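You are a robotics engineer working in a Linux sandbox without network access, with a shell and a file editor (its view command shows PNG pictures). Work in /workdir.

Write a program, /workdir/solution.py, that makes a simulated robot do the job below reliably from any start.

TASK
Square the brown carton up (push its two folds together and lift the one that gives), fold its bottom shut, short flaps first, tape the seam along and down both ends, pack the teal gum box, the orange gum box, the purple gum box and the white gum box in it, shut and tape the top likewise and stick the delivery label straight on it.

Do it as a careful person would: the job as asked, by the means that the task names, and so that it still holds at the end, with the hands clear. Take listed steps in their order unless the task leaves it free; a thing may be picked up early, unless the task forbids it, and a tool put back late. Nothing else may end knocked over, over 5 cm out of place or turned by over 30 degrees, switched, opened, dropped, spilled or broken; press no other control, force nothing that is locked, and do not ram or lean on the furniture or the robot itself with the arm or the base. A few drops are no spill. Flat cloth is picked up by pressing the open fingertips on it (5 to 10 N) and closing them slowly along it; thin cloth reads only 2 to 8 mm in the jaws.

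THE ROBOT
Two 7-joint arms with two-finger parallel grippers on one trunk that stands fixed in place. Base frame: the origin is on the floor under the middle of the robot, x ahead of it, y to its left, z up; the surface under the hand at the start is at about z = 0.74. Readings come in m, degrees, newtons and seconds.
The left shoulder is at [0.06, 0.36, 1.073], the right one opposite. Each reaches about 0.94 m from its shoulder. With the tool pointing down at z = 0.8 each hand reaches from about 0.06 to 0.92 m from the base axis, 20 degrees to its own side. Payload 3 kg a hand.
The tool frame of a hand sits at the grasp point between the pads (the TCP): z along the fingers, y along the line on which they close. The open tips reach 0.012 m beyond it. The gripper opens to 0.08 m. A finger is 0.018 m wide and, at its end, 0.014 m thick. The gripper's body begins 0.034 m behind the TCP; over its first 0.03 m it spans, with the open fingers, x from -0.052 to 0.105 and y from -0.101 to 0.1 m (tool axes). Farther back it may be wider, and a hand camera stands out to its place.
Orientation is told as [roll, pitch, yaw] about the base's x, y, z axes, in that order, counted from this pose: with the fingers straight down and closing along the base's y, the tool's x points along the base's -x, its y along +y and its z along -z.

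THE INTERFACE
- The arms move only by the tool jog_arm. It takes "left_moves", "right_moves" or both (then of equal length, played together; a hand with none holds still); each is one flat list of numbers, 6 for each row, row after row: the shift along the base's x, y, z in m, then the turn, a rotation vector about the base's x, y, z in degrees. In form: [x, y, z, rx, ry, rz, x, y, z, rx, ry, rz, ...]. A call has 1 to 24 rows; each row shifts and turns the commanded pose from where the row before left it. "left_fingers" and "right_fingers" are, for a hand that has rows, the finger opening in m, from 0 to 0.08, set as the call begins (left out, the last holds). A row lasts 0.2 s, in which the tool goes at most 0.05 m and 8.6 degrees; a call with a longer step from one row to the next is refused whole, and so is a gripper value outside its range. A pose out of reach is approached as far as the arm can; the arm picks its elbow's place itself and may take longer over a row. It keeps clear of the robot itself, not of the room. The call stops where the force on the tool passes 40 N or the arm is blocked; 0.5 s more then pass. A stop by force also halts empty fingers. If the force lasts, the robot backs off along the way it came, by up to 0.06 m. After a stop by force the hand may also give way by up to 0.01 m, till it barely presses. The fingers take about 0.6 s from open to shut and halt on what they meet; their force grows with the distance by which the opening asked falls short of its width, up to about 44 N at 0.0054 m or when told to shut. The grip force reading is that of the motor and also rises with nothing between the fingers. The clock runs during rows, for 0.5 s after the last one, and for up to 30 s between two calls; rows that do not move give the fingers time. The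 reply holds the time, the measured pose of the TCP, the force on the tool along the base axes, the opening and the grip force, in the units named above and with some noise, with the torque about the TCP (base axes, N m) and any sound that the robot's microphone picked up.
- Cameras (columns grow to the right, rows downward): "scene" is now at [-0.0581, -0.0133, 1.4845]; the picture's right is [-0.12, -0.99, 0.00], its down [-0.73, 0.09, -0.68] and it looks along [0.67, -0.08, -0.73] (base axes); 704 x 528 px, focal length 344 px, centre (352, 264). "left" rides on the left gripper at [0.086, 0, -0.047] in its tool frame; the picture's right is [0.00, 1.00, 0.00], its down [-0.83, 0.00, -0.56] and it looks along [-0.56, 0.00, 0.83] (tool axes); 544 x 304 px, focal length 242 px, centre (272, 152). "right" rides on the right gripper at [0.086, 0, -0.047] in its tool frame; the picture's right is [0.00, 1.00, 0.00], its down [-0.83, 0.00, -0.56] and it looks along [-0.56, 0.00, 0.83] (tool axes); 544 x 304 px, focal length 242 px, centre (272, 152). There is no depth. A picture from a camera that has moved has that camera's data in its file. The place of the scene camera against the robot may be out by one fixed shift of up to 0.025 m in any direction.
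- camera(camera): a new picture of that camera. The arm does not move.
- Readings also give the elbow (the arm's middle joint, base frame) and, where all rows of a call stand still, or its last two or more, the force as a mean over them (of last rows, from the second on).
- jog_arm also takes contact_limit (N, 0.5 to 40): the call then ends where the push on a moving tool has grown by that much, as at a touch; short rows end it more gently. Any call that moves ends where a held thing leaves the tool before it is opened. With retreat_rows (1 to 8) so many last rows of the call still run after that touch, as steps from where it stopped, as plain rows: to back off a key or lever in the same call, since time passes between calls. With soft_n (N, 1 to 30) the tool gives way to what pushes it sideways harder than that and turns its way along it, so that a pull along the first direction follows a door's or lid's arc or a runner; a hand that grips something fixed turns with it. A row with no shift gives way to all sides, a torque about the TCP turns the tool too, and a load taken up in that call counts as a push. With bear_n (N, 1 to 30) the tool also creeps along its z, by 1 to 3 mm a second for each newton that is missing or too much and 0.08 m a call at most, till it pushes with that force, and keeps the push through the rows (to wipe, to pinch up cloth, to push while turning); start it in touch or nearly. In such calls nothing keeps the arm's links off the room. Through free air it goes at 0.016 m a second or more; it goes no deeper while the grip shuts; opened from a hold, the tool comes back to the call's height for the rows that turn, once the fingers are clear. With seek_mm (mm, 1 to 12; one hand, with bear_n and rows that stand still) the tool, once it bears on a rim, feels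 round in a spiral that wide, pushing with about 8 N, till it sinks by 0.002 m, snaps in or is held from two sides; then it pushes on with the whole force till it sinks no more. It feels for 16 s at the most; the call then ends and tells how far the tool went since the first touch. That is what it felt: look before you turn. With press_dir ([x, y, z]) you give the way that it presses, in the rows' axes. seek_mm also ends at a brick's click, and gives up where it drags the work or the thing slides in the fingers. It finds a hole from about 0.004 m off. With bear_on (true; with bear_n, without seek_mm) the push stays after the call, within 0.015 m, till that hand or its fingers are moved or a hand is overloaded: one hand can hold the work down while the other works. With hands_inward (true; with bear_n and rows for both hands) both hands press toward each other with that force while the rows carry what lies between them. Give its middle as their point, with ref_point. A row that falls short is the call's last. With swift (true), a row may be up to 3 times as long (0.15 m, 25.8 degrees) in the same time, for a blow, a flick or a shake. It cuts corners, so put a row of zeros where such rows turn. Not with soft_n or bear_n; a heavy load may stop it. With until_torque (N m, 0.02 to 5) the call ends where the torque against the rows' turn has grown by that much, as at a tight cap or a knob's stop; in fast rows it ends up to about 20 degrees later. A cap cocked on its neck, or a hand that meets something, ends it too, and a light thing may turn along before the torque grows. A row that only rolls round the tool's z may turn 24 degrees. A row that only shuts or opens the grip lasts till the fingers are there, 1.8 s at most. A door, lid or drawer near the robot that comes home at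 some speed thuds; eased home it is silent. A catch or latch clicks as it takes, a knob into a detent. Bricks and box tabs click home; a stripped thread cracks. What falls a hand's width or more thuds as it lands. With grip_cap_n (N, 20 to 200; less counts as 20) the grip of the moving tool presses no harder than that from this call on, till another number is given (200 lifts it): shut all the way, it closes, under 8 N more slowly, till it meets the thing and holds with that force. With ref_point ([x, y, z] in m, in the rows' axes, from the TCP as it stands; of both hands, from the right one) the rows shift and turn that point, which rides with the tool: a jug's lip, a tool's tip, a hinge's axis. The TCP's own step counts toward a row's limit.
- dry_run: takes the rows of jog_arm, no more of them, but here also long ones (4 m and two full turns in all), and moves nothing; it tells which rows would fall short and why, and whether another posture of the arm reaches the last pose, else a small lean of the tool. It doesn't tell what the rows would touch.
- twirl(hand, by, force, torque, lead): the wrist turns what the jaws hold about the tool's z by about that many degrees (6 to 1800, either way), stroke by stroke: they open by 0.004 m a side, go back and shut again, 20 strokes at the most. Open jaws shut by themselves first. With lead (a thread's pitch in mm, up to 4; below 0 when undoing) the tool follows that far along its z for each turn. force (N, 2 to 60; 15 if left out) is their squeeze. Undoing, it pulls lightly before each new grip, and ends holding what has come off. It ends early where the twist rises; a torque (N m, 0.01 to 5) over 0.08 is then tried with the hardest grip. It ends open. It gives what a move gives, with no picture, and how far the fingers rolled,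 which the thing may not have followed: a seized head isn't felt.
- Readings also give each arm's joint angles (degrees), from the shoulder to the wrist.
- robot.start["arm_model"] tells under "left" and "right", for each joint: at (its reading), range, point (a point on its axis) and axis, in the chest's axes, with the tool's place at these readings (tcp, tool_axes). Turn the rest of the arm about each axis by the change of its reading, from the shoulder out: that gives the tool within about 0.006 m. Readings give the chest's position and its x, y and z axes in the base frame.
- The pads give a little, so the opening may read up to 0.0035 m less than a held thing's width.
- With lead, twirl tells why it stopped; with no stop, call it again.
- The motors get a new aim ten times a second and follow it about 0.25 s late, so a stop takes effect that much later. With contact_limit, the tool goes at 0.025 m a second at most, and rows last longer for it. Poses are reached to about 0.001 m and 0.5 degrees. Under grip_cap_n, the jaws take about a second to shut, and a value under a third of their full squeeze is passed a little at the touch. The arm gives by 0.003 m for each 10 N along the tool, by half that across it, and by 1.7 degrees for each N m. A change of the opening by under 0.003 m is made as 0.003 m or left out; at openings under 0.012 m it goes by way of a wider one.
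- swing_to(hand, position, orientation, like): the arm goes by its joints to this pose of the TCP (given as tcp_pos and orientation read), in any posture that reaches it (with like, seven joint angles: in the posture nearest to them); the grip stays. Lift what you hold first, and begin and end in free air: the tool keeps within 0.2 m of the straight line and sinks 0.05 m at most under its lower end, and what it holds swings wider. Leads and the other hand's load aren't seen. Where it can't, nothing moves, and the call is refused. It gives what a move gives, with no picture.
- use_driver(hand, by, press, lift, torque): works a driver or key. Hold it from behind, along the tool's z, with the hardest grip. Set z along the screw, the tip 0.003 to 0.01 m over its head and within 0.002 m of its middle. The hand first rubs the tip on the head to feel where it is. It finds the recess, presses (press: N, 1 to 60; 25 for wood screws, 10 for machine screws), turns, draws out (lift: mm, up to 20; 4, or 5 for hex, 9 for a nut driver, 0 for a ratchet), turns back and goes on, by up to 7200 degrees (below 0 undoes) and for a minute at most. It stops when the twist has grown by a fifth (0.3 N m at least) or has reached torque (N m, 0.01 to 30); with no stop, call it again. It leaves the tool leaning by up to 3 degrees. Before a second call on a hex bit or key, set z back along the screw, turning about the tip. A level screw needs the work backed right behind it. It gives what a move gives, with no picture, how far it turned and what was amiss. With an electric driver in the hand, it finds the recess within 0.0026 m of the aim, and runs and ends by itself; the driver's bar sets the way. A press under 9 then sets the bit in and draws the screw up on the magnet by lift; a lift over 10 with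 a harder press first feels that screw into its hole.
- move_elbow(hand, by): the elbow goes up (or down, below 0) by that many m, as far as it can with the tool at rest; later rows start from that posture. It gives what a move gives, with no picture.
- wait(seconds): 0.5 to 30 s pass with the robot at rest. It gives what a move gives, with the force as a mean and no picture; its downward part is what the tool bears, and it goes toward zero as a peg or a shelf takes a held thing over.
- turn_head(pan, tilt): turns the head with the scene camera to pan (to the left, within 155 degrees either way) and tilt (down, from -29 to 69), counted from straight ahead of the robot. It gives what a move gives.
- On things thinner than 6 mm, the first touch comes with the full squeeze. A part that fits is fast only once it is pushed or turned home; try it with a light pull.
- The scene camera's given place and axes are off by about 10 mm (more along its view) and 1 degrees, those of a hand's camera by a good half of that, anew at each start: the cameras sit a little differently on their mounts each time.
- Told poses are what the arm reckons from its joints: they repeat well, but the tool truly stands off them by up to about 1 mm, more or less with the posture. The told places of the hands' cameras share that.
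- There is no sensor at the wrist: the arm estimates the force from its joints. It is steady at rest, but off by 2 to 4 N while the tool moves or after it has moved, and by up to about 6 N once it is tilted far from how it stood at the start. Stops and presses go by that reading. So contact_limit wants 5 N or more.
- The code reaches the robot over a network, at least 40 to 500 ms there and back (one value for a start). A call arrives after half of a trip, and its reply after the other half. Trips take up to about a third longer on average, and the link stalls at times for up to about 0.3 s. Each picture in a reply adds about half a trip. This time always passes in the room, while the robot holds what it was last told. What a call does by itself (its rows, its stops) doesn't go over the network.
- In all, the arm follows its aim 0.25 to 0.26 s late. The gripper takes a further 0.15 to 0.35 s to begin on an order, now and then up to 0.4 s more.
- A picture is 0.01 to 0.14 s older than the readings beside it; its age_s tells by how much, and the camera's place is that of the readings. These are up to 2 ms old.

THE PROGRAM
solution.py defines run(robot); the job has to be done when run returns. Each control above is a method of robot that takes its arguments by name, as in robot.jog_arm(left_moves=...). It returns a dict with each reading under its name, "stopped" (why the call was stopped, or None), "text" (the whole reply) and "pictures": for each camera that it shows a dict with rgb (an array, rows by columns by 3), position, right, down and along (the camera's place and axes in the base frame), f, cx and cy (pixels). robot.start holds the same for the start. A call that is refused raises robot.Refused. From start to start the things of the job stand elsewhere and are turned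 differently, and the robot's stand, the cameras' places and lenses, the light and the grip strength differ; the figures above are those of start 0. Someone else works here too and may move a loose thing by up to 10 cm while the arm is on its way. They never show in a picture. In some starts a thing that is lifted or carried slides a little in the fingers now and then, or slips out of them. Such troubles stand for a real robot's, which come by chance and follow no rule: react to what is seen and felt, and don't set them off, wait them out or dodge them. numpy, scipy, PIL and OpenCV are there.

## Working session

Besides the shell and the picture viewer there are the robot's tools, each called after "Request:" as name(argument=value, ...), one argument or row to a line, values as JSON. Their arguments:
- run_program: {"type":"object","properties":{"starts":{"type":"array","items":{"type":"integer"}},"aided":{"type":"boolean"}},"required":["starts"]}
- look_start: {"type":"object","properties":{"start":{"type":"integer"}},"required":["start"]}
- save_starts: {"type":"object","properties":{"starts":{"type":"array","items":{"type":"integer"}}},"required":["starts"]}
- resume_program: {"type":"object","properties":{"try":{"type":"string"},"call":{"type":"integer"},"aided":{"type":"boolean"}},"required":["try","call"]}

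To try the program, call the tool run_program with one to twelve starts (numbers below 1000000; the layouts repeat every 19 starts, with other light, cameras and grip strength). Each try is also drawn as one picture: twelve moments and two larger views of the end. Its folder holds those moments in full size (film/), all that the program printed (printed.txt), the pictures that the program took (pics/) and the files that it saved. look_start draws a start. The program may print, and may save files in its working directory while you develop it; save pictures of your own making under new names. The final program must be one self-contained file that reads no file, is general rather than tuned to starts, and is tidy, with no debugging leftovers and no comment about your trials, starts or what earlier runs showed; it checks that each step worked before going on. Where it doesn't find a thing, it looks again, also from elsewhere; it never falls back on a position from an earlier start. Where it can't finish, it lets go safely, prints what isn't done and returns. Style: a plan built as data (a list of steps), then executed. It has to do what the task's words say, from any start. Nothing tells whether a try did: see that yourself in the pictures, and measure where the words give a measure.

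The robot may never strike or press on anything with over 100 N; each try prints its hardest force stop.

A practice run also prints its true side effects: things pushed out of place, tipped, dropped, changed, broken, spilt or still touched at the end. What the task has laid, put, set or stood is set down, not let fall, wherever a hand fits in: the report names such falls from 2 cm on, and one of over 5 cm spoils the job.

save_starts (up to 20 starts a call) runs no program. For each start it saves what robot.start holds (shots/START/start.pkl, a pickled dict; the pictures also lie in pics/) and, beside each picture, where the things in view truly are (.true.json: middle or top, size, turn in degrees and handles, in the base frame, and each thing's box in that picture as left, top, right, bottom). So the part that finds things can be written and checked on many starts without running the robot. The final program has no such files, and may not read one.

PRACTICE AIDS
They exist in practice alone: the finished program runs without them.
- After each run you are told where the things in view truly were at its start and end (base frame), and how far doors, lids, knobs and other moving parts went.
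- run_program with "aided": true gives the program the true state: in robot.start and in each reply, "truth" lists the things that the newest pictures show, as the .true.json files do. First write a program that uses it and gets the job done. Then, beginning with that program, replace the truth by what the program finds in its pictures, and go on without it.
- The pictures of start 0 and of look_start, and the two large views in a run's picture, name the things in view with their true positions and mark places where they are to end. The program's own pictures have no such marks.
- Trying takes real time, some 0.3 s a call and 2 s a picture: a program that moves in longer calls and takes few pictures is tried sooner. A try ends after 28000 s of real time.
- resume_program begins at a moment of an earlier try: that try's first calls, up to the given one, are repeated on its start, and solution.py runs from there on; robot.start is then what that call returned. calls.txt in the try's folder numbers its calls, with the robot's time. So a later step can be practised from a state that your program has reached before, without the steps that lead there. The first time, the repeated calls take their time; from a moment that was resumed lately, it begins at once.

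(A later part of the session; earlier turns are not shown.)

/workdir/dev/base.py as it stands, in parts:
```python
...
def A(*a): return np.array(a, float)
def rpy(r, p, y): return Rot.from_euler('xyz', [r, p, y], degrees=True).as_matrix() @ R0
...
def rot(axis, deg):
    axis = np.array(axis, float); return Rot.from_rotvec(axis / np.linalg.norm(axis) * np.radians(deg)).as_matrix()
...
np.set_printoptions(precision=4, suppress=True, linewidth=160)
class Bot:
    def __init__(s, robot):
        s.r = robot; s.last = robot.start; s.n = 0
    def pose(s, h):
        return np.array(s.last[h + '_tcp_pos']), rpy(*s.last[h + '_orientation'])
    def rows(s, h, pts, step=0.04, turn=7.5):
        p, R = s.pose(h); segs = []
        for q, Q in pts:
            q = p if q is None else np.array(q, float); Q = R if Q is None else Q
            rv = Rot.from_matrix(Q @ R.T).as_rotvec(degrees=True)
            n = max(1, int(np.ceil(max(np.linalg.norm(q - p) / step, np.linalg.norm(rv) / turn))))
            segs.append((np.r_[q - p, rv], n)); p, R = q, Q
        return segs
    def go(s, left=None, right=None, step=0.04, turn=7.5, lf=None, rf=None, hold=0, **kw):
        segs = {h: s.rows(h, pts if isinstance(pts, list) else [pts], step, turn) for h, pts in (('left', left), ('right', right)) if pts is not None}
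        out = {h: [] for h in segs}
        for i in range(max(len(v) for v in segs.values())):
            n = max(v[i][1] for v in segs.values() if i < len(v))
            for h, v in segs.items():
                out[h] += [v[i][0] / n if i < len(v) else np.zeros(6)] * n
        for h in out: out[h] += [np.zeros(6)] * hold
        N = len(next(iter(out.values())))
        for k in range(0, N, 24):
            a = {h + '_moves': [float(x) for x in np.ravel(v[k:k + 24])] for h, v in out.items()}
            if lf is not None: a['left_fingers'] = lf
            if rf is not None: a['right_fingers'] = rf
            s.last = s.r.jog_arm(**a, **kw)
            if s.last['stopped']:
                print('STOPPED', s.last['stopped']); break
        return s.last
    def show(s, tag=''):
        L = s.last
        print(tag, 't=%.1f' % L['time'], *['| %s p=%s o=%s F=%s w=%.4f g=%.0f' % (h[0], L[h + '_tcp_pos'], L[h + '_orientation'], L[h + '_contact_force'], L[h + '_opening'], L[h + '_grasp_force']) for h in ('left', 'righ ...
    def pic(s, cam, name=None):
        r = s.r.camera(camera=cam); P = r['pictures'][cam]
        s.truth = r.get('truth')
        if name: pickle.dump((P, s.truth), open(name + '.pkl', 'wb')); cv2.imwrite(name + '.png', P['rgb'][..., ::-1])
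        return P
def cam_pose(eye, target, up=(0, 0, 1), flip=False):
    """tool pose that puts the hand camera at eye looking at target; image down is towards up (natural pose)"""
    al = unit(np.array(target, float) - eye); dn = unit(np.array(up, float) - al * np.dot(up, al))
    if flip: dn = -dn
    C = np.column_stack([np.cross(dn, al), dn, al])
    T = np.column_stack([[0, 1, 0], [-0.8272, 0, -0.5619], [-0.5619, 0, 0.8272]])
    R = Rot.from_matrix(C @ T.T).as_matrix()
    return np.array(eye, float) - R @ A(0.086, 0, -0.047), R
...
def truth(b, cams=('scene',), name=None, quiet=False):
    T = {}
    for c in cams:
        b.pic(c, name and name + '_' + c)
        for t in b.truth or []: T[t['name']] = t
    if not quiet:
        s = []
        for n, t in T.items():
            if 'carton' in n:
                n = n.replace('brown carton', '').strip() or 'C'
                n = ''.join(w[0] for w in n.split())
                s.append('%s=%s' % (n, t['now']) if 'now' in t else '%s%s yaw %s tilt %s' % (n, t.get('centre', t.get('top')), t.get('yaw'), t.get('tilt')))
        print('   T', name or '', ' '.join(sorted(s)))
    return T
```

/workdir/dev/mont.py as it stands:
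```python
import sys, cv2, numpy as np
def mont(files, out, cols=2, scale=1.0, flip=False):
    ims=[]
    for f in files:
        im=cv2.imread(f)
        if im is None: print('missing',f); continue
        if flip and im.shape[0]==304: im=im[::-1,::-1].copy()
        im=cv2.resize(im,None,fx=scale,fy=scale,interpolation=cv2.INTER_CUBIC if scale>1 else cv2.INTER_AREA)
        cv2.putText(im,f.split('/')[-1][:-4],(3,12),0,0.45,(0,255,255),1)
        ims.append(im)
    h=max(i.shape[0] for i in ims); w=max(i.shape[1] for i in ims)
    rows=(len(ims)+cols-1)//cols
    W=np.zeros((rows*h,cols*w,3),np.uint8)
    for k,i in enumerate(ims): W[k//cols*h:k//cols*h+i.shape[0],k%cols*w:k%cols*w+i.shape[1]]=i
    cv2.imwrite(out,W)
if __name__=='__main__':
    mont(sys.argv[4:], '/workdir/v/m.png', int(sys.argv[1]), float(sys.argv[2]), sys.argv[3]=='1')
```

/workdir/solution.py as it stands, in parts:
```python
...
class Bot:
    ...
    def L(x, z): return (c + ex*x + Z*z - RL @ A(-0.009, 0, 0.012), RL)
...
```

Request:
run_program(
  starts=[12],
  aided=true,
)

```text
start 12: the program ran to its end; ended at 43 s after 38 calls; force stops 3, the hardest at 47 N; side effects: none; picture: runs/003_start12/film.png
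truly, at the start (base frame, m): brown carton middle [0.502, -0.188, 0.742], turned -103.0 degrees; teal gum box middle [0.551, 0.181, 0.758], turned -148.0 degrees; brown carton inside top [0.462, -0.178, 0.806], turned -103.0 degrees; orange gum box middle [0.712, -0.143, 0.758], turned 179.0 degrees; purple gum box middle [0.425, 0.114, 0.758], turned -144.0 degrees; white gum box middle [0.624, 0.057, 0.758], turned -74.0 degrees; delivery label middle [0.799, 0.067, 0.815], turned -87.0 degrees; brown carton front top flap middle [0.58, -0.206, 0.742], turned to 0.0 degrees (shut 90.0, open 0.0); brown carton left top flap middle [0.584, -0.174, 0.748], turned to 0.0 degrees (shut 90.0, open 0.0); brown carton back top flap middle [0.552, -0.328, 0.75], turned to 0.0 degrees (shut 90.0, open 0.0); brown carton left wall middle [0.51, -0.156, 0.748], turned to 2.0 degrees (shut 90.0, open 0.0); brown carton back wall middle [0.474, -0.309, 0.75], turned to 178.0 degrees (shut 90.0, open 0.0); brown carton left bottom flap middle [0.436, -0.139, 0.748], turned to 0.0 degrees (shut 90.0, open 0.0); brown carton front bottom flap middle [0.425, -0.17, 0.742], turned to 0.0 degrees (shut 90.0, open 0.0); brown carton back bottom flap middle [0.396, -0.291, 0.75], turned to 0.0 degrees (shut 90.0, open 0.0); white lead middle [0.591, 0.28, 0.743]
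truly, at the end (base frame, m): brown carton middle [0.511, -0.168, 0.742], turned -103.0 degrees; teal gum box middle [0.551, 0.181, 0.758], turned -148.0 degrees; brown carton inside top [0.47, -0.159, 0.806], turned -103.0 degrees; orange gum box middle [0.712, -0.143, 0.758], turned 179.0 degrees; purple gum box middle [0.425, 0.114, 0.758], turned -144.0 degrees; white gum box middle [0.624, 0.057, 0.758], turned -74.0 degrees; delivery label middle [0.799, 0.067, 0.815], turned -87.0 degrees; brown carton left wall middle [0.52, -0.13, 0.772], turned to 25.4 degrees (shut 90.0, open 0.0); brown carton left bottom flap middle [0.446, -0.113, 0.772], turned to 0.0 degrees (shut 90.0, open 0.0); brown carton left top flap middle [0.594, -0.147, 0.772], turned to 0.0 degrees (shut 90.0, open 0.0); brown carton front bottom flap middle [0.433, -0.15, 0.742], turned to 0.2 degrees (shut 90.0, open 0.0); brown carton front top flap middle [0.589, -0.186, 0.742], turned to 0.3 degrees (shut 90.0, open 0.0); brown carton right wall middle [0.477, -0.317, 0.769], turned to 25.4 degrees (shut 90.0, open 0.0); brown carton back wall middle [0.486, -0.278, 0.799], turned to 154.6 degrees (shut 90.0, open 0.0); brown carton right bottom flap middle [0.403, -0.3, 0.769], turned to -0.0 degrees (shut 90.0, open 0.0); brown carton back bottom flap middle [0.408, -0.26, 0.799], turned to 0.0 degrees (shut 90.0, open 0.0)
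truly, parts that move: brown carton front top flap turns from 90 (shut) to 0 (open) degrees: 0 at the start, 0 to 0.3 on the way, 0.3 at the end; brown carton left top flap turns from 90 (shut) to 0 (open) degrees: 0 at the start, 0 to 0 on the way, 0 at the end; brown carton back top flap turns from 90 (shut) to 0 (open) degrees: 0 at the start, 0 to 0 on the way, 0 at the end; brown carton left wall turns from 90 (shut) to 0 (open) degrees: 2 at the start, 2 to 66.3 on the way, 25.4 at the end; brown carton back wall turns from 90 (shut) to 0 (open) degrees: 178 at the start, 113.7 to 178 on the way, 154.6 at the end; brown carton left bottom flap turns from 90 (shut) to 0 (open) degrees: 0 at the start, 0 to 0 on the way, 0 at the end; brown carton front bottom flap turns from 90 (shut) to 0 (open) degrees: 0 at the start, 0 to 0.2 on the way, 0.2 at the end; brown carton back bottom flap turns from 90 (shut) to 0 (open) degrees: 0 at the start, 0 to 0 on the way, 0 at the end
f=0.0 i[0.465, -0.167, 0.806] yaw -103.0 tilt None lbf=0.0 ltf=0.0 lw=37.7 rbf=-0.0 rtf=-0.0 rw=37.7
STOPPED stopped in row 5 (right hand): the force on the tool passed its limit at 42 N (the readings are from after the stop); the commanded pose is now the measured one
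th=60 t=23.8 | l p=[0.531, -0.0693, 0.7542] o=[0.0, -14.4, -102.9] F=[1.3, 2.8, -1.3] w=0.0499 g=0 | r p=[0.4622, -0.3648, 0.8406] o=[0.1, -15.1, 76.8] F=[-1.3, -2.6, 0.9] w=0.0499 g=0 
   T c60 C[0.507, -0.174, 0.742] yaw -103.0 tilt 0 bbf=0.0 btf=0.0 bw=135.6 fbf=0.2 i[0.466, -0.165, 0.807] yaw -103.0 tilt None lbf=0.0 ltf=0.0 lw=44.4 rbf=-0.0 rtf=-0.0 rw=44.4
th=70 t=25.8 | l p=[0.5323, -0.0662, 0.7542] o=[0.0, -14.2, -102.8] F=[2.1, 10.4, -1.8] w=0.0499 g=0 | r p=[0.4678, -0.344, 0.8553] o=[-0.1, -15.3, 76.9] F=[-5.4, -18.4, 20.7] w=0.0499 g=0 
   T c70 C[0.508, -0.171, 0.742] yaw -103.0 tilt 0 bbf=0.0 btf=0.0 bw=124.4 fbf=0.2 ftf=0.1 lbf=0.0 ltf=0.0 lw=55.7 rbf=-0.0 rtf=-0.0 rw=55.6
STOPPED stopped in row 3 (right hand): the force on the tool passed its limit at 46 N (the readings are from after the stop); the commanded pose is now the measured one
th=80 t=27.1 | l p=[0.5329, -0.0648, 0.7543] o=[0.0, -14.1, -102.8] F=[0.6, 5.0, -1.7] w=0.0499 g=0 | r p=[0.4694, -0.3404, 0.8577] o=[-0.1, -15.4, 77.0] F=[-2.3, -4.5, 3.3] w=0.0499 g=0 
   T c80 C[0.509, -0.17, 0.742] yaw -103.0 tilt 0 bbf=0.0 btf=0.0 bw=123.0 fbf=0.2 ftf=0.3 lbf=0.0 ltf=0.0 lw=57.0 rbf=-0.0 rtf=-0.0 rw=57.0
STOPPED stopped in row 7 (right hand): the force on the tool passed its limit at 47 N (the readings are from after the stop); the commanded pose is now the measured one
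th=90 t=29.2 | l p=[0.5346, -0.0616, 0.7541] o=[0.0, -14.4, -102.8] F=[-0.8, 3.1, -0.5] w=0.0502 g=1 | r p=[0.4752, -0.3201, 0.8677] o=[-0.1, -15.8, 77.0] F=[-1.6, -2.4, 3.8] w=0.0499 g=0 
   T c90 C[0.511, -0.168, 0.742] yaw -103.0 tilt 0 bbf=0.0 btf=0.0 bw=114.0 fbf=0.2 ftf=0.3 lbf=0.0 ltf=0.0 lw=66.0 rbf=-0.0 rtf=-0.0 rw=66.0
 t=31.9 | l p=[0.5353, -0.0623, 0.7539] o=[0.0, -14.2, -102.8] F=[-1.1, 0.1, 1.4] w=0.0499 g=0 | r p=[0.4541, -0.3949, 0.8987] o=[-0.2, -15.2, 76.9] F=[-1.6, 0.4, -1.5] w=0.0499 g=0 
   T d C[0.511, -0.168, 0.742] yaw -103.0 tilt 0 bbf=0.0 bw=154.6 fbf=0.2 ftf=0.3 i[0.47, -0.159, 0.806] yaw -103.0 tilt None lbf=0.0 ltf=0.0 lw=25.4 rbf=-0.0 rtf=-0.0 rw=25.4
   T e C[0.511, -0.168, 0.742] yaw -103.0 tilt 0 bbf=0.0 bw=154.6 fbf=0.2 ftf=0.3 i[0.47, -0.159, 0.806] yaw -103.0 tilt None lbf=0.0 ltf=0.0 lw=25.4 rbf=-0.0 rtf=-0.0 rw=25.4
```

```bash
cd /workdir/runs; d=$(ls -d * | tail -1); echo $d; cat $d/printed.txt
```

```text
003_start12
 t=3.4 | l p=[0.5297, -0.0654, 0.8999] o=[-0.1, -14.8, -103.1] F=[-0.9, 0.5, -0.7] w=0.0499 g=0 | r p=[0.4446, -0.4329, 0.8995] o=[0.0, -14.9, 77.1] F=[-1.1, -0.2, 0.8] w=0.0499 g=0 
 t=4.8 | l p=[0.5307, -0.0652, 0.7687] o=[0.0, -15.1, -103.0] F=[-1.3, 0.1, 0.4] w=0.0499 g=0 | r p=[0.4453, -0.4339, 0.7692] o=[0.0, -14.9, 76.9] F=[-1.9, -0.3, 1.1] w=0.0499 g=0 
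STOPPED stopped in row 1 (left hand): the force on the tool changed by as much as was asked; the commanded pose now lies on the row's line, as far along as the tool got
touch t=6.4 | l p=[0.5314, -0.0646, 0.7542] o=[0.0, -15.0, -103.0] F=[-1.1, 0.1, 0.5] w=0.0499 g=0 | r p=[0.445, -0.434, 0.7694] o=[0.1, -14.9, 76.9] F=[-1.8, -0.1, 0.4] w=0.0499 g=0 
STOPPED stopped in row 1 (right hand): the force on the tool changed by as much as was asked; the commanded pose now lies on the row's line, as far along as the tool got
touch t=8.0 | l p=[0.5314, -0.0647, 0.7543] o=[0.0, -15.1, -103.0] F=[-0.4, 0.0, 0.6] w=0.0499 g=0 | r p=[0.4456, -0.4337, 0.7544] o=[0.0, -14.9, 76.9] F=[-0.9, -0.9, 1.5] w=0.0499 g=0 
 t=8.8 | l p=[0.5303, -0.0644, 0.7553] o=[0.0, -15.1, -103.0] F=[0.3, -1.0, -1.8] w=0.0499 g=0 | r p=[0.4455, -0.434, 0.7554] o=[0.1, -14.9, 76.9] F=[-0.5, -0.1, -0.3] w=0.0499 g=0 
   T a C[0.502, -0.188, 0.742] yaw -103.0 tilt 0 bbf=0.0 btf=0.0 bw=178.0 fbf=0.0 ftf=0.0 i[0.462, -0.178, 0.806] yaw -103.0 tilt None lbf=0.0 ltf=0.0 lw=2.0 rbf=-0.0 rtf=-0.0 rw=2.0
 t=10.7 | l p=[0.5273, -0.0791, 0.7551] o=[0.0, -15.0, -103.0] F=[0.1, 0.6, 0.7] w=0.0499 g=0 | r p=[0.4488, -0.4182, 0.7555] o=[0.0, -14.9, 76.9] F=[-1.9, -1.5, -0.3] w=0.0499 g=0 
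x=0.222 t=11.5 | l p=[0.5272, -0.0791, 0.7552] o=[0.0, -15.1, -103.0] F=[0.2, 0.7, 0.7] w=0.0499 g=0 | r p=[0.4492, -0.4157, 0.7555] o=[0.1, -15.4, 77.4] F=[-1.2, -2.4, 0.2] w=0.0499 g=0 
   T b222 C[0.502, -0.188, 0.742] yaw -103.0 tilt 0 bbf=0.0 btf=0.0 bw=178.0 fbf=0.0 i[0.462, -0.178, 0.806] yaw -103.0 tilt None lbf=0.0 ltf=0.0 lw=2.0 rbf=-0.0 rtf=-0.0 rw=2.0
x=0.219 t=12.5 | l p=[0.5271, -0.0791, 0.7553] o=[0.1, -15.1, -103.0] F=[0.1, 1.0, 0.2] w=0.0499 g=0 | r p=[0.4503, -0.4127, 0.7548] o=[0.0, -14.9, 76.9] F=[-1.1, -2.0, 0.3] w=0.0499 g=0 
   T b219 C[0.502, -0.187, 0.742] yaw -103.0 tilt 0 bbf=0.0 btf=0.0 bw=178.0 ftf=0.0 i[0.461, -0.177, 0.806] yaw -103.0 tilt None lbf=0.0 ltf=0.0 lw=2.0 rbf=-0.0 rtf=-0.0 rw=2.0
x=0.216 t=13.6 | l p=[0.5273, -0.0792, 0.7552] o=[0.0, -15.1, -103.0] F=[0.3, 0.8, 0.1] w=0.0499 g=0 | r p=[0.4507, -0.4105, 0.7555] o=[0.0, -14.9, 76.9] F=[-1.0, -3.0, -0.5] w=0.0499 g=0 
   T b216 C[0.503, -0.185, 0.742] yaw -103.0 tilt 0 bbf=0.0 btf=0.0 bw=178.0 fbf=0.0 i[0.462, -0.175, 0.806] yaw -103.0 tilt None lbf=0.0 ltf=0.0 lw=2.0 rbf=-0.0 rtf=-0.0 rw=2.0
x=0.213 t=14.8 | l p=[0.5276, -0.0782, 0.755] o=[0.0, -15.0, -103.0] F=[-0.3, 2.9, 0.2] w=0.0499 g=0 | r p=[0.4509, -0.407, 0.7554] o=[0.0, -14.8, 76.9] F=[-1.7, -5.2, -0.5] w=0.0499 g=0 
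   T b213 C[0.504, -0.182, 0.742] yaw -103.0 tilt 0 bbf=0.0 bw=178.0 fbf=0.0 ftf=0.0 i[0.463, -0.173, 0.806] yaw -103.0 tilt None lbf=0.0 ltf=0.0 lw=2.0 rbf=-0.0 rtf=-0.0 rw=2.0
x=0.210 t=15.9 | l p=[0.5283, -0.0772, 0.7553] o=[0.0, -15.0, -102.9] F=[1.1, 5.7, 0.6] w=0.0499 g=0 | r p=[0.452, -0.4057, 0.7556] o=[-0.4, -15.2, 77.1] F=[-2.4, -7.5, -0.1] w=0.0499 g=0 
   T b210 C[0.505, -0.18, 0.743] yaw -103.0 tilt 1 bbf=0.0 bw=178.0 fbf=0.0 ftf=0.0 i[0.463, -0.172, 0.807] yaw -103.0 tilt None lbf=0.0 ltf=0.0 lw=2.0 rbf=-0.0 rtf=-0.0 rw=2.0
th=30 t=18.3 | l p=[0.5287, -0.0763, 0.7545] o=[0.0, -14.9, -102.9] F=[1.3, 7.6, -0.4] w=0.0499 g=0 | r p=[0.4529, -0.4027, 0.7909] o=[0.1, -15.0, 77.0] F=[-2.4, -7.8, -2.1] w=0.0499 g=0 
   T c30 C[0.505, -0.179, 0.753] yaw -103.0 tilt 6 bbf=0.0 bw=178.0 fbf=0.0 ftf=0.0 i[0.465, -0.164, 0.817] yaw -103.0 tilt None lbf=0.0 ltf=0.0 lw=2.0 rbf=-0.0 rtf=-0.0 rw=2.0
th=40 t=20.1 | l p=[0.5306, -0.0717, 0.7542] o=[0.0, -14.5, -102.9] F=[2.8, 17.1, -1.0] w=0.0499 g=0 | r p=[0.455, -0.3945, 0.8106] o=[0.1, -14.7, 76.8] F=[-5.5, -16.9, 0.9] w=0.0499 g=0 
   T c40 C[0.507, -0.175, 0.751] yaw -103.0 tilt 5 bbf=-0.0 bw=166.9 fbf=0.0 ftf=-0.0 i[0.467, -0.16, 0.815] yaw -103.0 tilt None lbf=0.0 ltf=0.0 lw=13.1 rbf=-0.0 rtf=-0.0 rw=13.1
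th=50 t=21.9 | l p=[0.5303, -0.0721, 0.7542] o=[0.0, -14.6, -102.9] F=[3.1, 16.2, -1.7] w=0.0499 g=0 | r p=[0.4593, -0.3764, 0.8287] o=[0.0, -15.1, 76.9] F=[-5.6, -21.6, 11.2] w=0.0499 g=0 
   T c50 C[0.506, -0.176, 0.742] yaw -103.0 tilt 0 bbf=0.0 bw=142.3 fbf=0.1 ftf=0.0 i[0.465, -0.167, 0.806] yaw -103.0 tilt None lbf=0.0 ltf=0.0 lw=37.7 rbf=-0.0 rtf=-0.0 rw=37.7
STOPPED stopped in row 5 (right hand): the force on the tool passed its limit at 42 N (the readings are from after the stop); the commanded pose is now the measured one
th=60 t=23.8 | l p=[0.531, -0.0693, 0.7542] o=[0.0, -14.4, -102.9] F=[1.3, 2.8, -1.3] w=0.0499 g=0 | r p=[0.4622, -0.3648, 0.8406] o=[0.1, -15.1, 76.8] F=[-1.3, -2.6, 0.9] w=0.0499 g=0 
   T c60 C[0.507, -0.174, 0.742] yaw -103.0 tilt 0 bbf=0.0 btf=0.0 bw=135.6 fbf=0.2 i[0.466, -0.165, 0.807] yaw -103.0 tilt None lbf=0.0 ltf=0.0 lw=44.4 rbf=-0.0 rtf=-0.0 rw=44.4
th=70 t=25.8 | l p=[0.5323, -0.0662, 0.7542] o=[0.0, -14.2, -102.8] F=[2.1, 10.4, -1.8] w=0.0499 g=0 | r p=[0.4678, -0.344, 0.8553] o=[-0.1, -15.3, 76.9] F=[-5.4, -18.4, 20.7] w=0.0499 g=0 
   T c70 C[0.508, -0.171, 0.742] yaw -103.0 tilt 0 bbf=0.0 btf=0.0 bw=124.4 fbf=0.2 ftf=0.1 lbf=0.0 ltf=0.0 lw=55.7 rbf=-0.0 rtf=-0.0 rw=55.6
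STOPPED stopped in row 3 (right hand): the force on the tool passed its limit at 46 N (the readings are from after the stop); the commanded pose is now the measured one
th=80 t=27.1 | l p=[0.5329, -0.0648, 0.7543] o=[0.0, -14.1, -102.8] F=[0.6, 5.0, -1.7] w=0.0499 g=0 | r p=[0.4694, -0.3404, 0.8577] o=[-0.1, -15.4, 77.0] F=[-2.3, -4.5, 3.3] w=0.0499 g=0 
   T c80 C[0.509, -0.17, 0.742] yaw -103.0 tilt 0 bbf=0.0 btf=0.0 bw=123.0 fbf=0.2 ftf=0.3 lbf=0.0 ltf=0.0 lw=57.0 rbf=-0.0 rtf=-0.0 rw=57.0
STOPPED stopped in row 7 (right hand): the force on the tool passed its limit at 47 N (the readings are from after the stop); the commanded pose is now the measured one
th=90 t=29.2 | l p=[0.5346, -0.0616, 0.7541] o=[0.0, -14.4, -102.8] F=[-0.8, 3.1, -0.5] w=0.0502 g=1 | r p=[0.4752, -0.3201, 0.8677] o=[-0.1, -15.8, 77.0] F=[-1.6, -2.4, 3.8] w=0.0499 g=0 
   T c90 C[0.511, -0.168, 0.742] yaw -103.0 tilt 0 bbf=0.0 btf=0.0 bw=114.0 fbf=0.2 ftf=0.3 lbf=0.0 ltf=0.0 lw=66.0 rbf=-0.0 rtf=-0.0 rw=66.0
 t=31.9 | l p=[0.5353, -0.0623, 0.7539] o=[0.0, -14.2, -102.8] F=[-1.1, 0.1, 1.4] w=0.0499 g=0 | r p=[0.4541, -0.3949, 0.8987] o=[-0.2, -15.2, 76.9] F=[-1.6, 0.4, -1.5] w=0.0499 g=0 
   T d C[0.511, -0.168, 0.742] yaw -103.0 tilt 0 bbf=0.0 bw=154.6 fbf=0.2 ftf=0.3 i[0.47, -0.159, 0.806] yaw -103.0 tilt None lbf=0.0 ltf=0.0 lw=25.4 rbf=-0.0 rtf=-0.0 rw=25.4
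   T e C[0.511, -0.168, 0.742] yaw -103.0 tilt 0 bbf=0.0 bw=154.6 fbf=0.2 ftf=0.3 i[0.47, -0.159, 0.806] yaw -103.0 tilt None lbf=0.0 ltf=0.0 lw=25.4 rbf=-0.0 rtf=-0.0 rw=25.4
```

```bash
cd /workdir/runs/003_start12; ls film; python3 - <<'EOF'
import cv2
print(cv2.imread('film.png').shape, cv2.imread('film/'+sorted(__import__('os').listdir('film'))[5]).shape)
EOF
```

```text
00_0s.png
01_6s.png
02_15s.png
03_18s.png
04_20s.png
05_22s.png
06_26s.png
07_27s.png
08_29s.png
09_32s.png
10_43s.png
11_43s.png
(1000, 1280, 3) (400, 640, 3)
```

View /workdir/runs/003_start12/film.png

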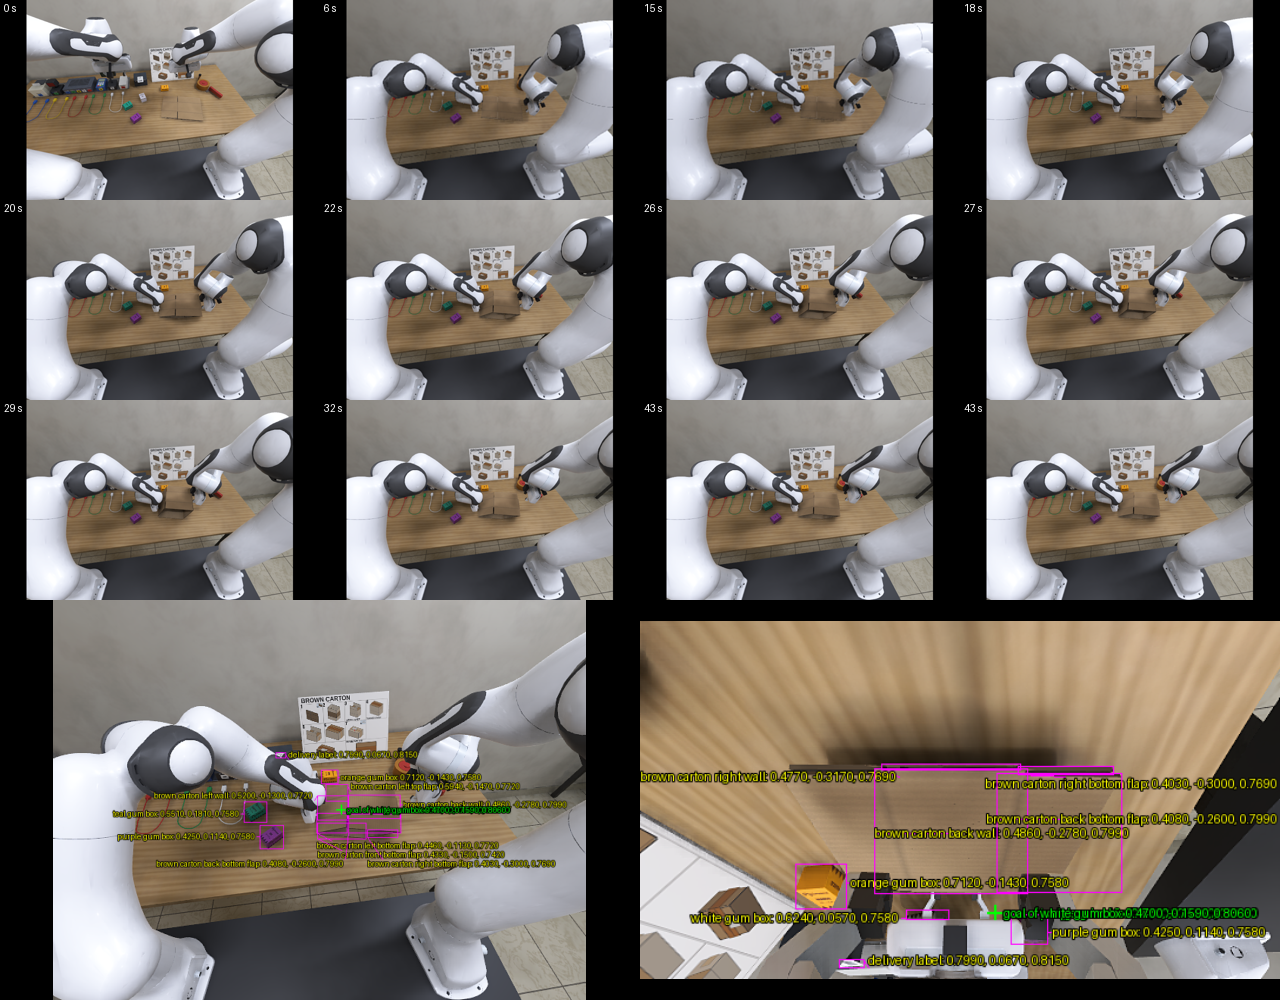

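```bash
cd /workdir/dev && cat > e3.py <<'EOF'
def run(robot):
    b = Bot(robot)
    b.go(right=cam_pose(A(0.62,-0.52,1.05), A(0.62,-0.52,0.74), up=(0,1,0)))
    T = truth(b, ('right',), 'g0', quiet=True); g = T['red tape gun']; print(g)
    c = A(*g['centre']); c[2] = 0.74; yaw = np.radians(g['yaw'])
    ex = A(np.cos(yaw), np.sin(yaw), 0); ey = np.cross(Z, ex)
    W = lambda x, y, z: c + ex*x + ey*y + Z*z
    b.go(right=cam_pose(W(0.14,-0.05,0.19), W(0.14,-0.05,0.0), up=ey)); b.pic('right','g1')
    b.go(right=cam_pose(W(0.11,-0.02,0.19), W(0.11,-0.02,0.0), up=ey)); b.pic('right','g2')
    b.go(right=cam_pose(W(0.13,-0.17,0.13), W(0.13,-0.03,0.04), up=Z)); b.pic('right','g3')
    b.go(right=cam_pose(W(0.14,-0.05,0.25), W(0.14,-0.05,0.0), up=ey))
    b.go(right=cam_pose(W(0.26,-0.05,0.15), W(0.14,-0.03,0.04), up=Z)); b.pic('right','g4'); b.show()
    b.go(right=cam_pose(W(0.22,0.03,0.16), W(0.13,-0.03,0.04), up=Z)); b.pic('right','g5'); b.show()
    b.go(right=cam_pose(W(0.14,-0.05,0.25), W(0.14,-0.05,0.0), up=ey))
    b.go(right=cam_pose(W(-0.08,-0.0,0.19), W(-0.08,0,0.0), up=ey)); b.pic('right','g6')
    b.go(right=cam_pose(W(0.0,-0.0,0.3), W(0,0,0.0), up=ey)); b.pic('right','g7')
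EOF
cat base.py e3.py > ../solution.py
```

```text
(no output)
```

Request:
run_program(
  starts=[14],
  aided=true,
)

```text
start 14: the program ran to its end; ended at 32 s after 18 calls; force stops 0; side effects: none; picture: runs/004_start14/film.png
truly, at the start (base frame, m): brown carton middle [0.556, -0.104, 0.742], turned -78.0 degrees; teal gum box middle [0.56, 0.111, 0.758], turned -52.0 degrees; brown carton inside top [0.515, -0.112, 0.806], turned -78.0 degrees; orange gum box middle [0.69, 0.175, 0.758], turned 62.0 degrees; purple gum box middle [0.672, 0.269, 0.758], turned 65.0 degrees; white gum box middle [0.44, 0.262, 0.758], turned 14.0 degrees; delivery label middle [0.791, 0.141, 0.815], turned -92.0 degrees; brown carton back wall middle [0.582, -0.226, 0.75], turned to 178.0 degrees (shut 90.0, open 0.0); brown carton back top flap middle [0.66, -0.209, 0.75], turned to 0.0 degrees (shut 90.0, open 0.0); brown carton back bottom flap middle [0.504, -0.242, 0.75], turned to 0.0 degrees (shut 90.0, open 0.0); brown carton front top flap middle [0.634, -0.087, 0.742], turned to 0.0 degrees (shut 90.0, open 0.0); brown carton left wall middle [0.549, -0.072, 0.748], turned to 2.0 degrees (shut 90.0, open 0.0); brown carton left top flap middle [0.624, -0.056, 0.748], turned to 0.0 degrees (shut 90.0, open 0.0); brown carton front bottom flap middle [0.478, -0.12, 0.742], turned to 0.0 degrees (shut 90.0, open 0.0); brown carton left bottom flap middle [0.475, -0.088, 0.748], turned to 0.0 degrees (shut 90.0, open 0.0); red tape gun middle [0.665, -0.417, 0.769], turned -4.0 degrees
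truly, at the end (base frame, m): brown carton middle [0.556, -0.104, 0.742], turned -78.0 degrees; teal gum box middle [0.56, 0.111, 0.758], turned -52.0 degrees; brown carton inside top [0.515, -0.112, 0.806], turned -78.0 degrees; orange gum box middle [0.69, 0.175, 0.758], turned 62.0 degrees; purple gum box middle [0.672, 0.269, 0.758], turned 65.0 degrees; white gum box middle [0.44, 0.262, 0.758], turned 14.0 degrees; delivery label middle [0.791, 0.141, 0.815], turned -92.0 degrees; red tape gun middle [0.665, -0.417, 0.769], turned -4.0 degrees; brown carton right top flap middle [0.663, -0.242, 0.744], turned to -0.0 degrees (shut 90.0, open 0.0); brown carton right wall middle [0.589, -0.258, 0.744], turned to 2.0 degrees (shut 90.0, open 0.0); brown carton back top flap middle [0.66, -0.209, 0.75], turned to 0.0 degrees (shut 90.0, open 0.0); brown carton back wall middle [0.582, -0.226, 0.75], turned to 178.0 degrees (shut 90.0, open 0.0); brown carton right bottom flap middle [0.514, -0.274, 0.744], turned to -0.0 degrees (shut 90.0, open 0.0); brown carton back bottom flap middle [0.504, -0.242, 0.75], turned to 0.0 degrees (shut 90.0, open 0.0); white lead middle [0.591, 0.38, 0.743]; brown carton front top flap middle [0.634, -0.087, 0.742], turned to 0.0 degrees (shut 90.0, open 0.0)
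truly, parts that move: brown carton back wall turns from 90 (shut) to 0 (open) degrees: 178 at the start, 178 to 178 on the way, 178 at the end; brown carton back top flap turns from 90 (shut) to 0 (open) degrees: 0 at the start, 0 to 0 on the way, 0 at the end; brown carton back bottom flap turns from 90 (shut) to 0 (open) degrees: 0 at the start, 0 to 0 on the way, 0 at the end; brown carton front top flap turns from 90 (shut) to 0 (open) degrees: 0 at the start, 0 to 0 on the way, 0 at the end; brown carton left wall turns from 90 (shut) to 0 (open) degrees: 2 at the start, 2 to 2 on the way, 2 at the end; brown carton left top flap turns from 90 (shut) to 0 (open) degrees: 0 at the start, 0 to 0 on the way, 0 at the end; brown carton front bottom flap turns from 90 (shut) to 0 (open) degrees: 0 at the start, 0 to 0 on the way, 0 at the end; brown carton left bottom flap turns from 90 (shut) to 0 (open) degrees: 0 at the start, 0 to 0 on the way, 0 at the end
{'name': 'red tape gun', 'centre': [0.665, -0.417, 0.769], 'size': [0.307, 0.125, 0.058], 'yaw': -4.0, 'tilt': 0, 'foot_top_z': [0.74, 0.798], 'handles': [[0.57, -0.429, 0.769]]}
 t=18.2 | l p=[0.4602, 0.2456, 1.0409] o=[0.0, 0.2, 0.0] F=[0.4, 0.7, -1.6] w=0.0800 g=0 | r p=[0.8261, -0.458, 0.8688] o=[3.5, -8.7, 157.4] F=[1.0, 0.9, 0.4] w=0.0800 g=0 ['right hand out of reach, approached as far as the arm can: row 12 (row 12: the arm is stretched; short by 0.003 m and 4.0 degrees)']
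 t=21.3 | l p=[0.4602, 0.2454, 1.041] o=[0.0, 0.2, 0.0] F=[0.3, 0.2, -1.2] w=0.0800 g=0 | r p=[0.8067, -0.4472, 0.8664] o=[0.0, -8.0, -150.4] F=[2.1, -0.5, -0.3] w=0.0800 g=0
```

```bash
cd /workdir/runs; cd $(ls -d * | tail -1); python3 ../../dev/mont.py 2 1.5 1 g1.png g2.png g3.png g4.png g5.png g7.png
```

```text
(no output)
```

View /workdir/v/m.png

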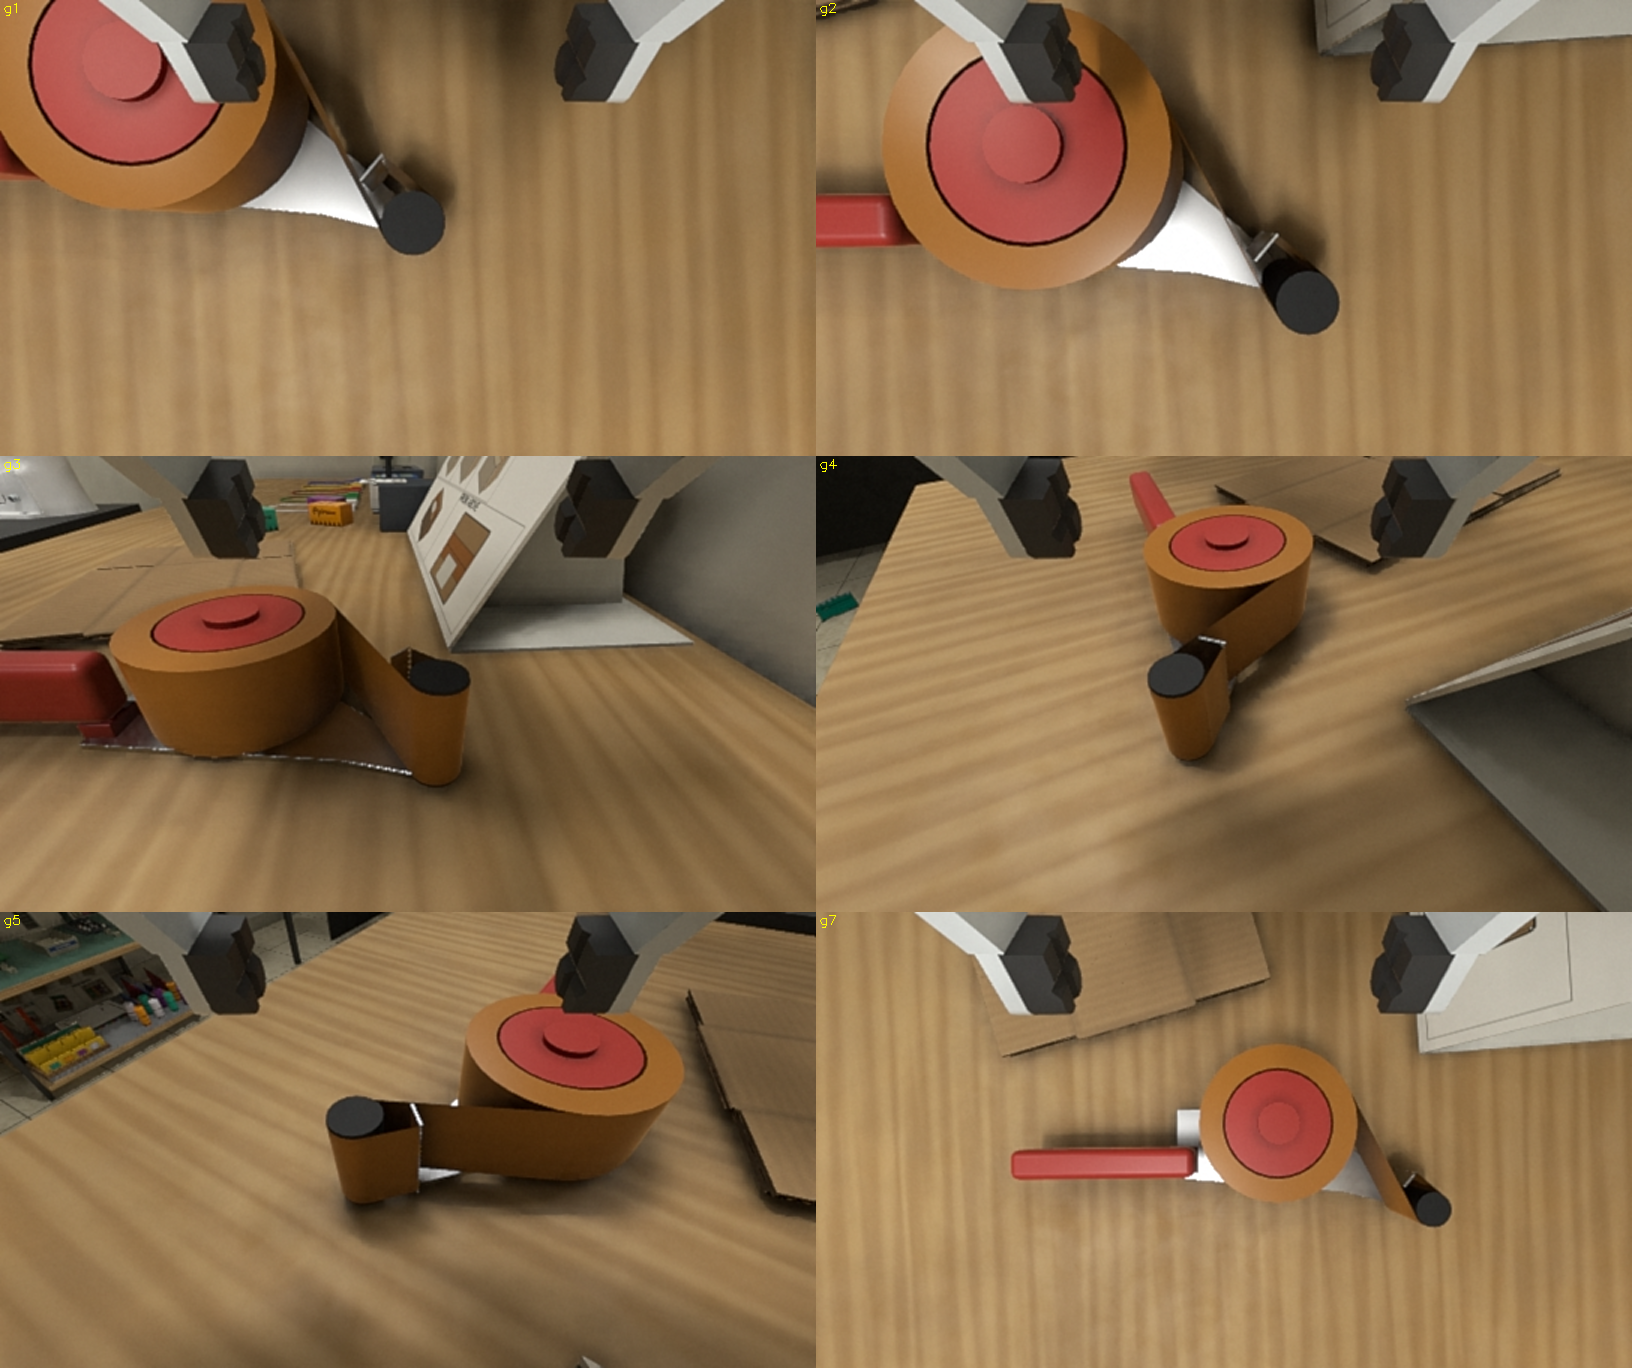

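```bash
cd /workdir/dev && python3 - <<'EOF'
s = open('base.py').read()
s = s.replace("""        s.r = robot; s.last = robot.start; s.n = 0
""", """        s.r = robot; s.last = robot.start; s.cmd = {h: s.pose(h) for h in ('left', 'right')}
""").replace("p, R = s.pose(h); segs = []", "p, R = s.cmd[h]; segs = []")
s = s.replace("""            if s.last['stopped']:
                print('STOPPED', s.last['stopped']); break
""", """            for h, v in out.items():
                p, R = s.cmd[h]
                for r in v[k:k + 24]: p = p + r[:3]; R = Rot.from_rotvec(r[3:], degrees=True).as_matrix() @ R
                s.cmd[h] = (p, R)
                if 'bear_n' in kw or 'soft_n' in kw or (h + ' hand out of reach') in s.last['text']: s.cmd[h] = s.pose(h)
            for l in s.last['text'].split('\\n'):
                if 'out of reach' in l or 'sound' in l: log('  !', l[:200])
            if s.last['stopped']:
                for h in out: s.cmd[h] = s.pose(h)
                if 'changed by as much' not in s.last['stopped']: log('STOPPED', s.last['stopped'][:110])
                break
""")
s = s.replace("class Bot:", """def log(*a):
    with open('log.txt', 'a') as f: print(*a, file=f)
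class Bot:""")
s = s.replace("        print(tag, 't=", "        log(tag, 't=").replace("print('   T'", "log('   T'")
s = s.replace(", [l for l in L['text'].split('\\n') if 'sound' in l.lower() or 'short' in l.lower()] or '')", ")")
open('base.py','w').write(s)
EOF
cat > e4.py <<'EOF'
def run(robot):
    b = Bot(robot)
    P = A(0.45, -0.22, 0)
    b.go(right=(A(0.5,-0.1,1.0), rpy(0,0,0)), left=cam_pose(A(0.5,0.25,1.05), A(0.5,-0.1,1.05)), rf=0.0); b.pic('left','h0')
    b.go(right=(A(0.5,-0.1,1.0), rpy(0,0,90))); b.pic('left','h1')
    b.go(right=(A(0.5,-0.1,1.0), rpy(0,0,90)), rf=0.08, hold=4); b.pic('left','h2')
    b.go(left=(A(0.45,0.35,1.1), rpy(0,0,0)))
    for name, ax, angs in (('camup', 'y', (0,15,30,40,50,60,70,80)), ('camdown', 'y', (-10,-20,-30,-45,-60)), ('side', 'x', (10,20,30,45,60))):
        for a in angs:
            if name == 'camup': R = rot((1,0,0), a) @ rpy(0,0,-90)
            elif name == 'camdown': R = rot((1,0,0), -a) @ rpy(0,0,90)
            else: R = rot((1,0,0), a) @ rpy(0,0,0)
            pts = np.array([[x,y,z] for x in (-0.052,0.105) for y in (-0.1,0.1) for z in (-0.034,-0.064)] + [[0,0,0.015]])
            h = -(pts @ R.T)[:,2].min()
            b.go(right=[(P + Z*0.92, R), (P + Z*(0.74+h+0.012), R)], rf=0.0)
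            b.go(right=(P + Z*0.73, R), contact_limit=5, step=0.02)
            p, Rm = b.pose('right')
            log(name, a, 'h=%.4f' % (p[2]-0.74), 'down in tool', Rm.T @ -Z, b.last['right_contact_force'], b.last['right_wrist_torque'], b.last['right_joint angles'], b.last['stopped'] is not None)
            b.go(right=(P + Z*0.9, R))
EOF
cat base.py e4.py > ../solution.py
cat > L <<'EOF'
#!/bin/bash
cd /workdir/runs; d=$(ls -d * | sort -n | tail -1); echo $d $(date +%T); cat $d/log.txt
EOF
chmod +x L
```

```text
(no output)
```

Request:
run_program(
  starts=[7],
)

```text
start 7: the program ran to its end; ended at 116 s after 63 calls; force stops 6, the hardest at 40 N; side effects: none; picture: runs/005_start7/film.png
truly, at the start (base frame, m): brown carton middle [0.758, -0.235, 0.742], turned -96.0 degrees; teal gum box middle [0.571, -0.01, 0.758], turned 108.0 degrees; brown carton inside top [0.716, -0.231, 0.806], turned -96.0 degrees; orange gum box middle [0.714, 0.061, 0.758], turned -96.0 degrees; purple gum box middle [0.68, -0.017, 0.758], turned -100.0 degrees; white gum box middle [0.815, -0.075, 0.758], turned 12.0 degrees; delivery label middle [0.877, -0.003, 0.815], turned -89.0 degrees; brown carton back bottom flap middle [0.666, -0.351, 0.75], turned to 0.0 degrees (shut 90.0, open 0.0); brown carton front bottom flap middle [0.679, -0.227, 0.742], turned to 0.0 degrees (shut 90.0, open 0.0); brown carton back wall middle [0.745, -0.36, 0.75], turned to 178.0 degrees (shut 90.0, open 0.0); brown carton left bottom flap middle [0.686, -0.195, 0.748], turned to 0.0 degrees (shut 90.0, open 0.0); red tape gun middle [0.663, -0.548, 0.769], turned -6.0 degrees; brown carton left wall middle [0.762, -0.203, 0.748], turned to 2.0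 degrees (shut 90.0, open 0.0); brown carton back top flap middle [0.825, -0.368, 0.75], turned to 0.0 degrees (shut 90.0, open 0.0); white lead middle [0.691, 0.23, 0.743]; white plug middle [0.809, 0.182, 0.746], turned -90.0 degrees
truly, at the end (base frame, m): teal gum box middle [0.571, -0.01, 0.758], turned 108.0 degrees; brown carton inside top [0.716, -0.231, 0.806], turned -96.0 degrees; orange gum box middle [0.714, 0.061, 0.758], turned -96.0 degrees; purple gum box middle [0.68, -0.017, 0.758], turned -100.0 degrees; white gum box middle [0.815, -0.075, 0.758], turned 12.0 degrees; delivery label middle [0.877, -0.003, 0.815], turned -89.0 degrees; brown carton front bottom flap middle [0.679, -0.227, 0.742], turned to 0.0 degrees (shut 90.0, open 0.0); brown carton left bottom flap middle [0.686, -0.195, 0.748], turned to 0.0 degrees (shut 90.0, open 0.0); brown carton back bottom flap middle [0.666, -0.351, 0.75], turned to 0.0 degrees (shut 90.0, open 0.0); brown carton left wall middle [0.762, -0.203, 0.748], turned to 2.0 degrees (shut 90.0, open 0.0); brown carton back wall middle [0.745, -0.36, 0.75], turned to 178.0 degrees (shut 90.0, open 0.0); brown carton left top flap middle [0.837, -0.211, 0.748], turned to 0.0 degrees (shut 90.0, open 0.0); red tape gun middle [0.663, -0.548, 0.769], turned -6.0 degrees; brown carton back top flap middle [0.825, -0.368, 0.75], turned to 0.0 degrees (shut 90.0, open 0.0); white lead middle [0.691, 0.23, 0.743]
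truly, parts that move: brown carton back bottom flap turns from 90 (shut) to 0 (open) degrees: 0 at the start, 0 to 0 on the way, 0 at the end; brown carton front bottom flap turns from 90 (shut) to 0 (open) degrees: 0 at the start, 0 to 0 on the way, 0 at the end; brown carton back wall turns from 90 (shut) to 0 (open) degrees: 178 at the start, 178 to 178 on the way, 178 at the end; brown carton left bottom flap turns from 90 (shut) to 0 (open) degrees: 0 at the start, 0 to 0 on the way, 0 at the end; brown carton left wall turns from 90 (shut) to 0 (open) degrees: 2 at the start, 2 to 2 on the way, 2 at the end; brown carton back top flap turns from 90 (shut) to 0 (open) degrees: 0 at the start, 0 to 0 on the way, 0 at the end; brown carton left top flap turns from 90 (shut) to 0 (open) degrees: 0 at the start, 0 to 0 on the way, 0 at the end; brown carton front top flap turns from 90 (shut) to 0 (open) degrees: 0 at the start, 0 to 0 on the way, 0 at the end
```

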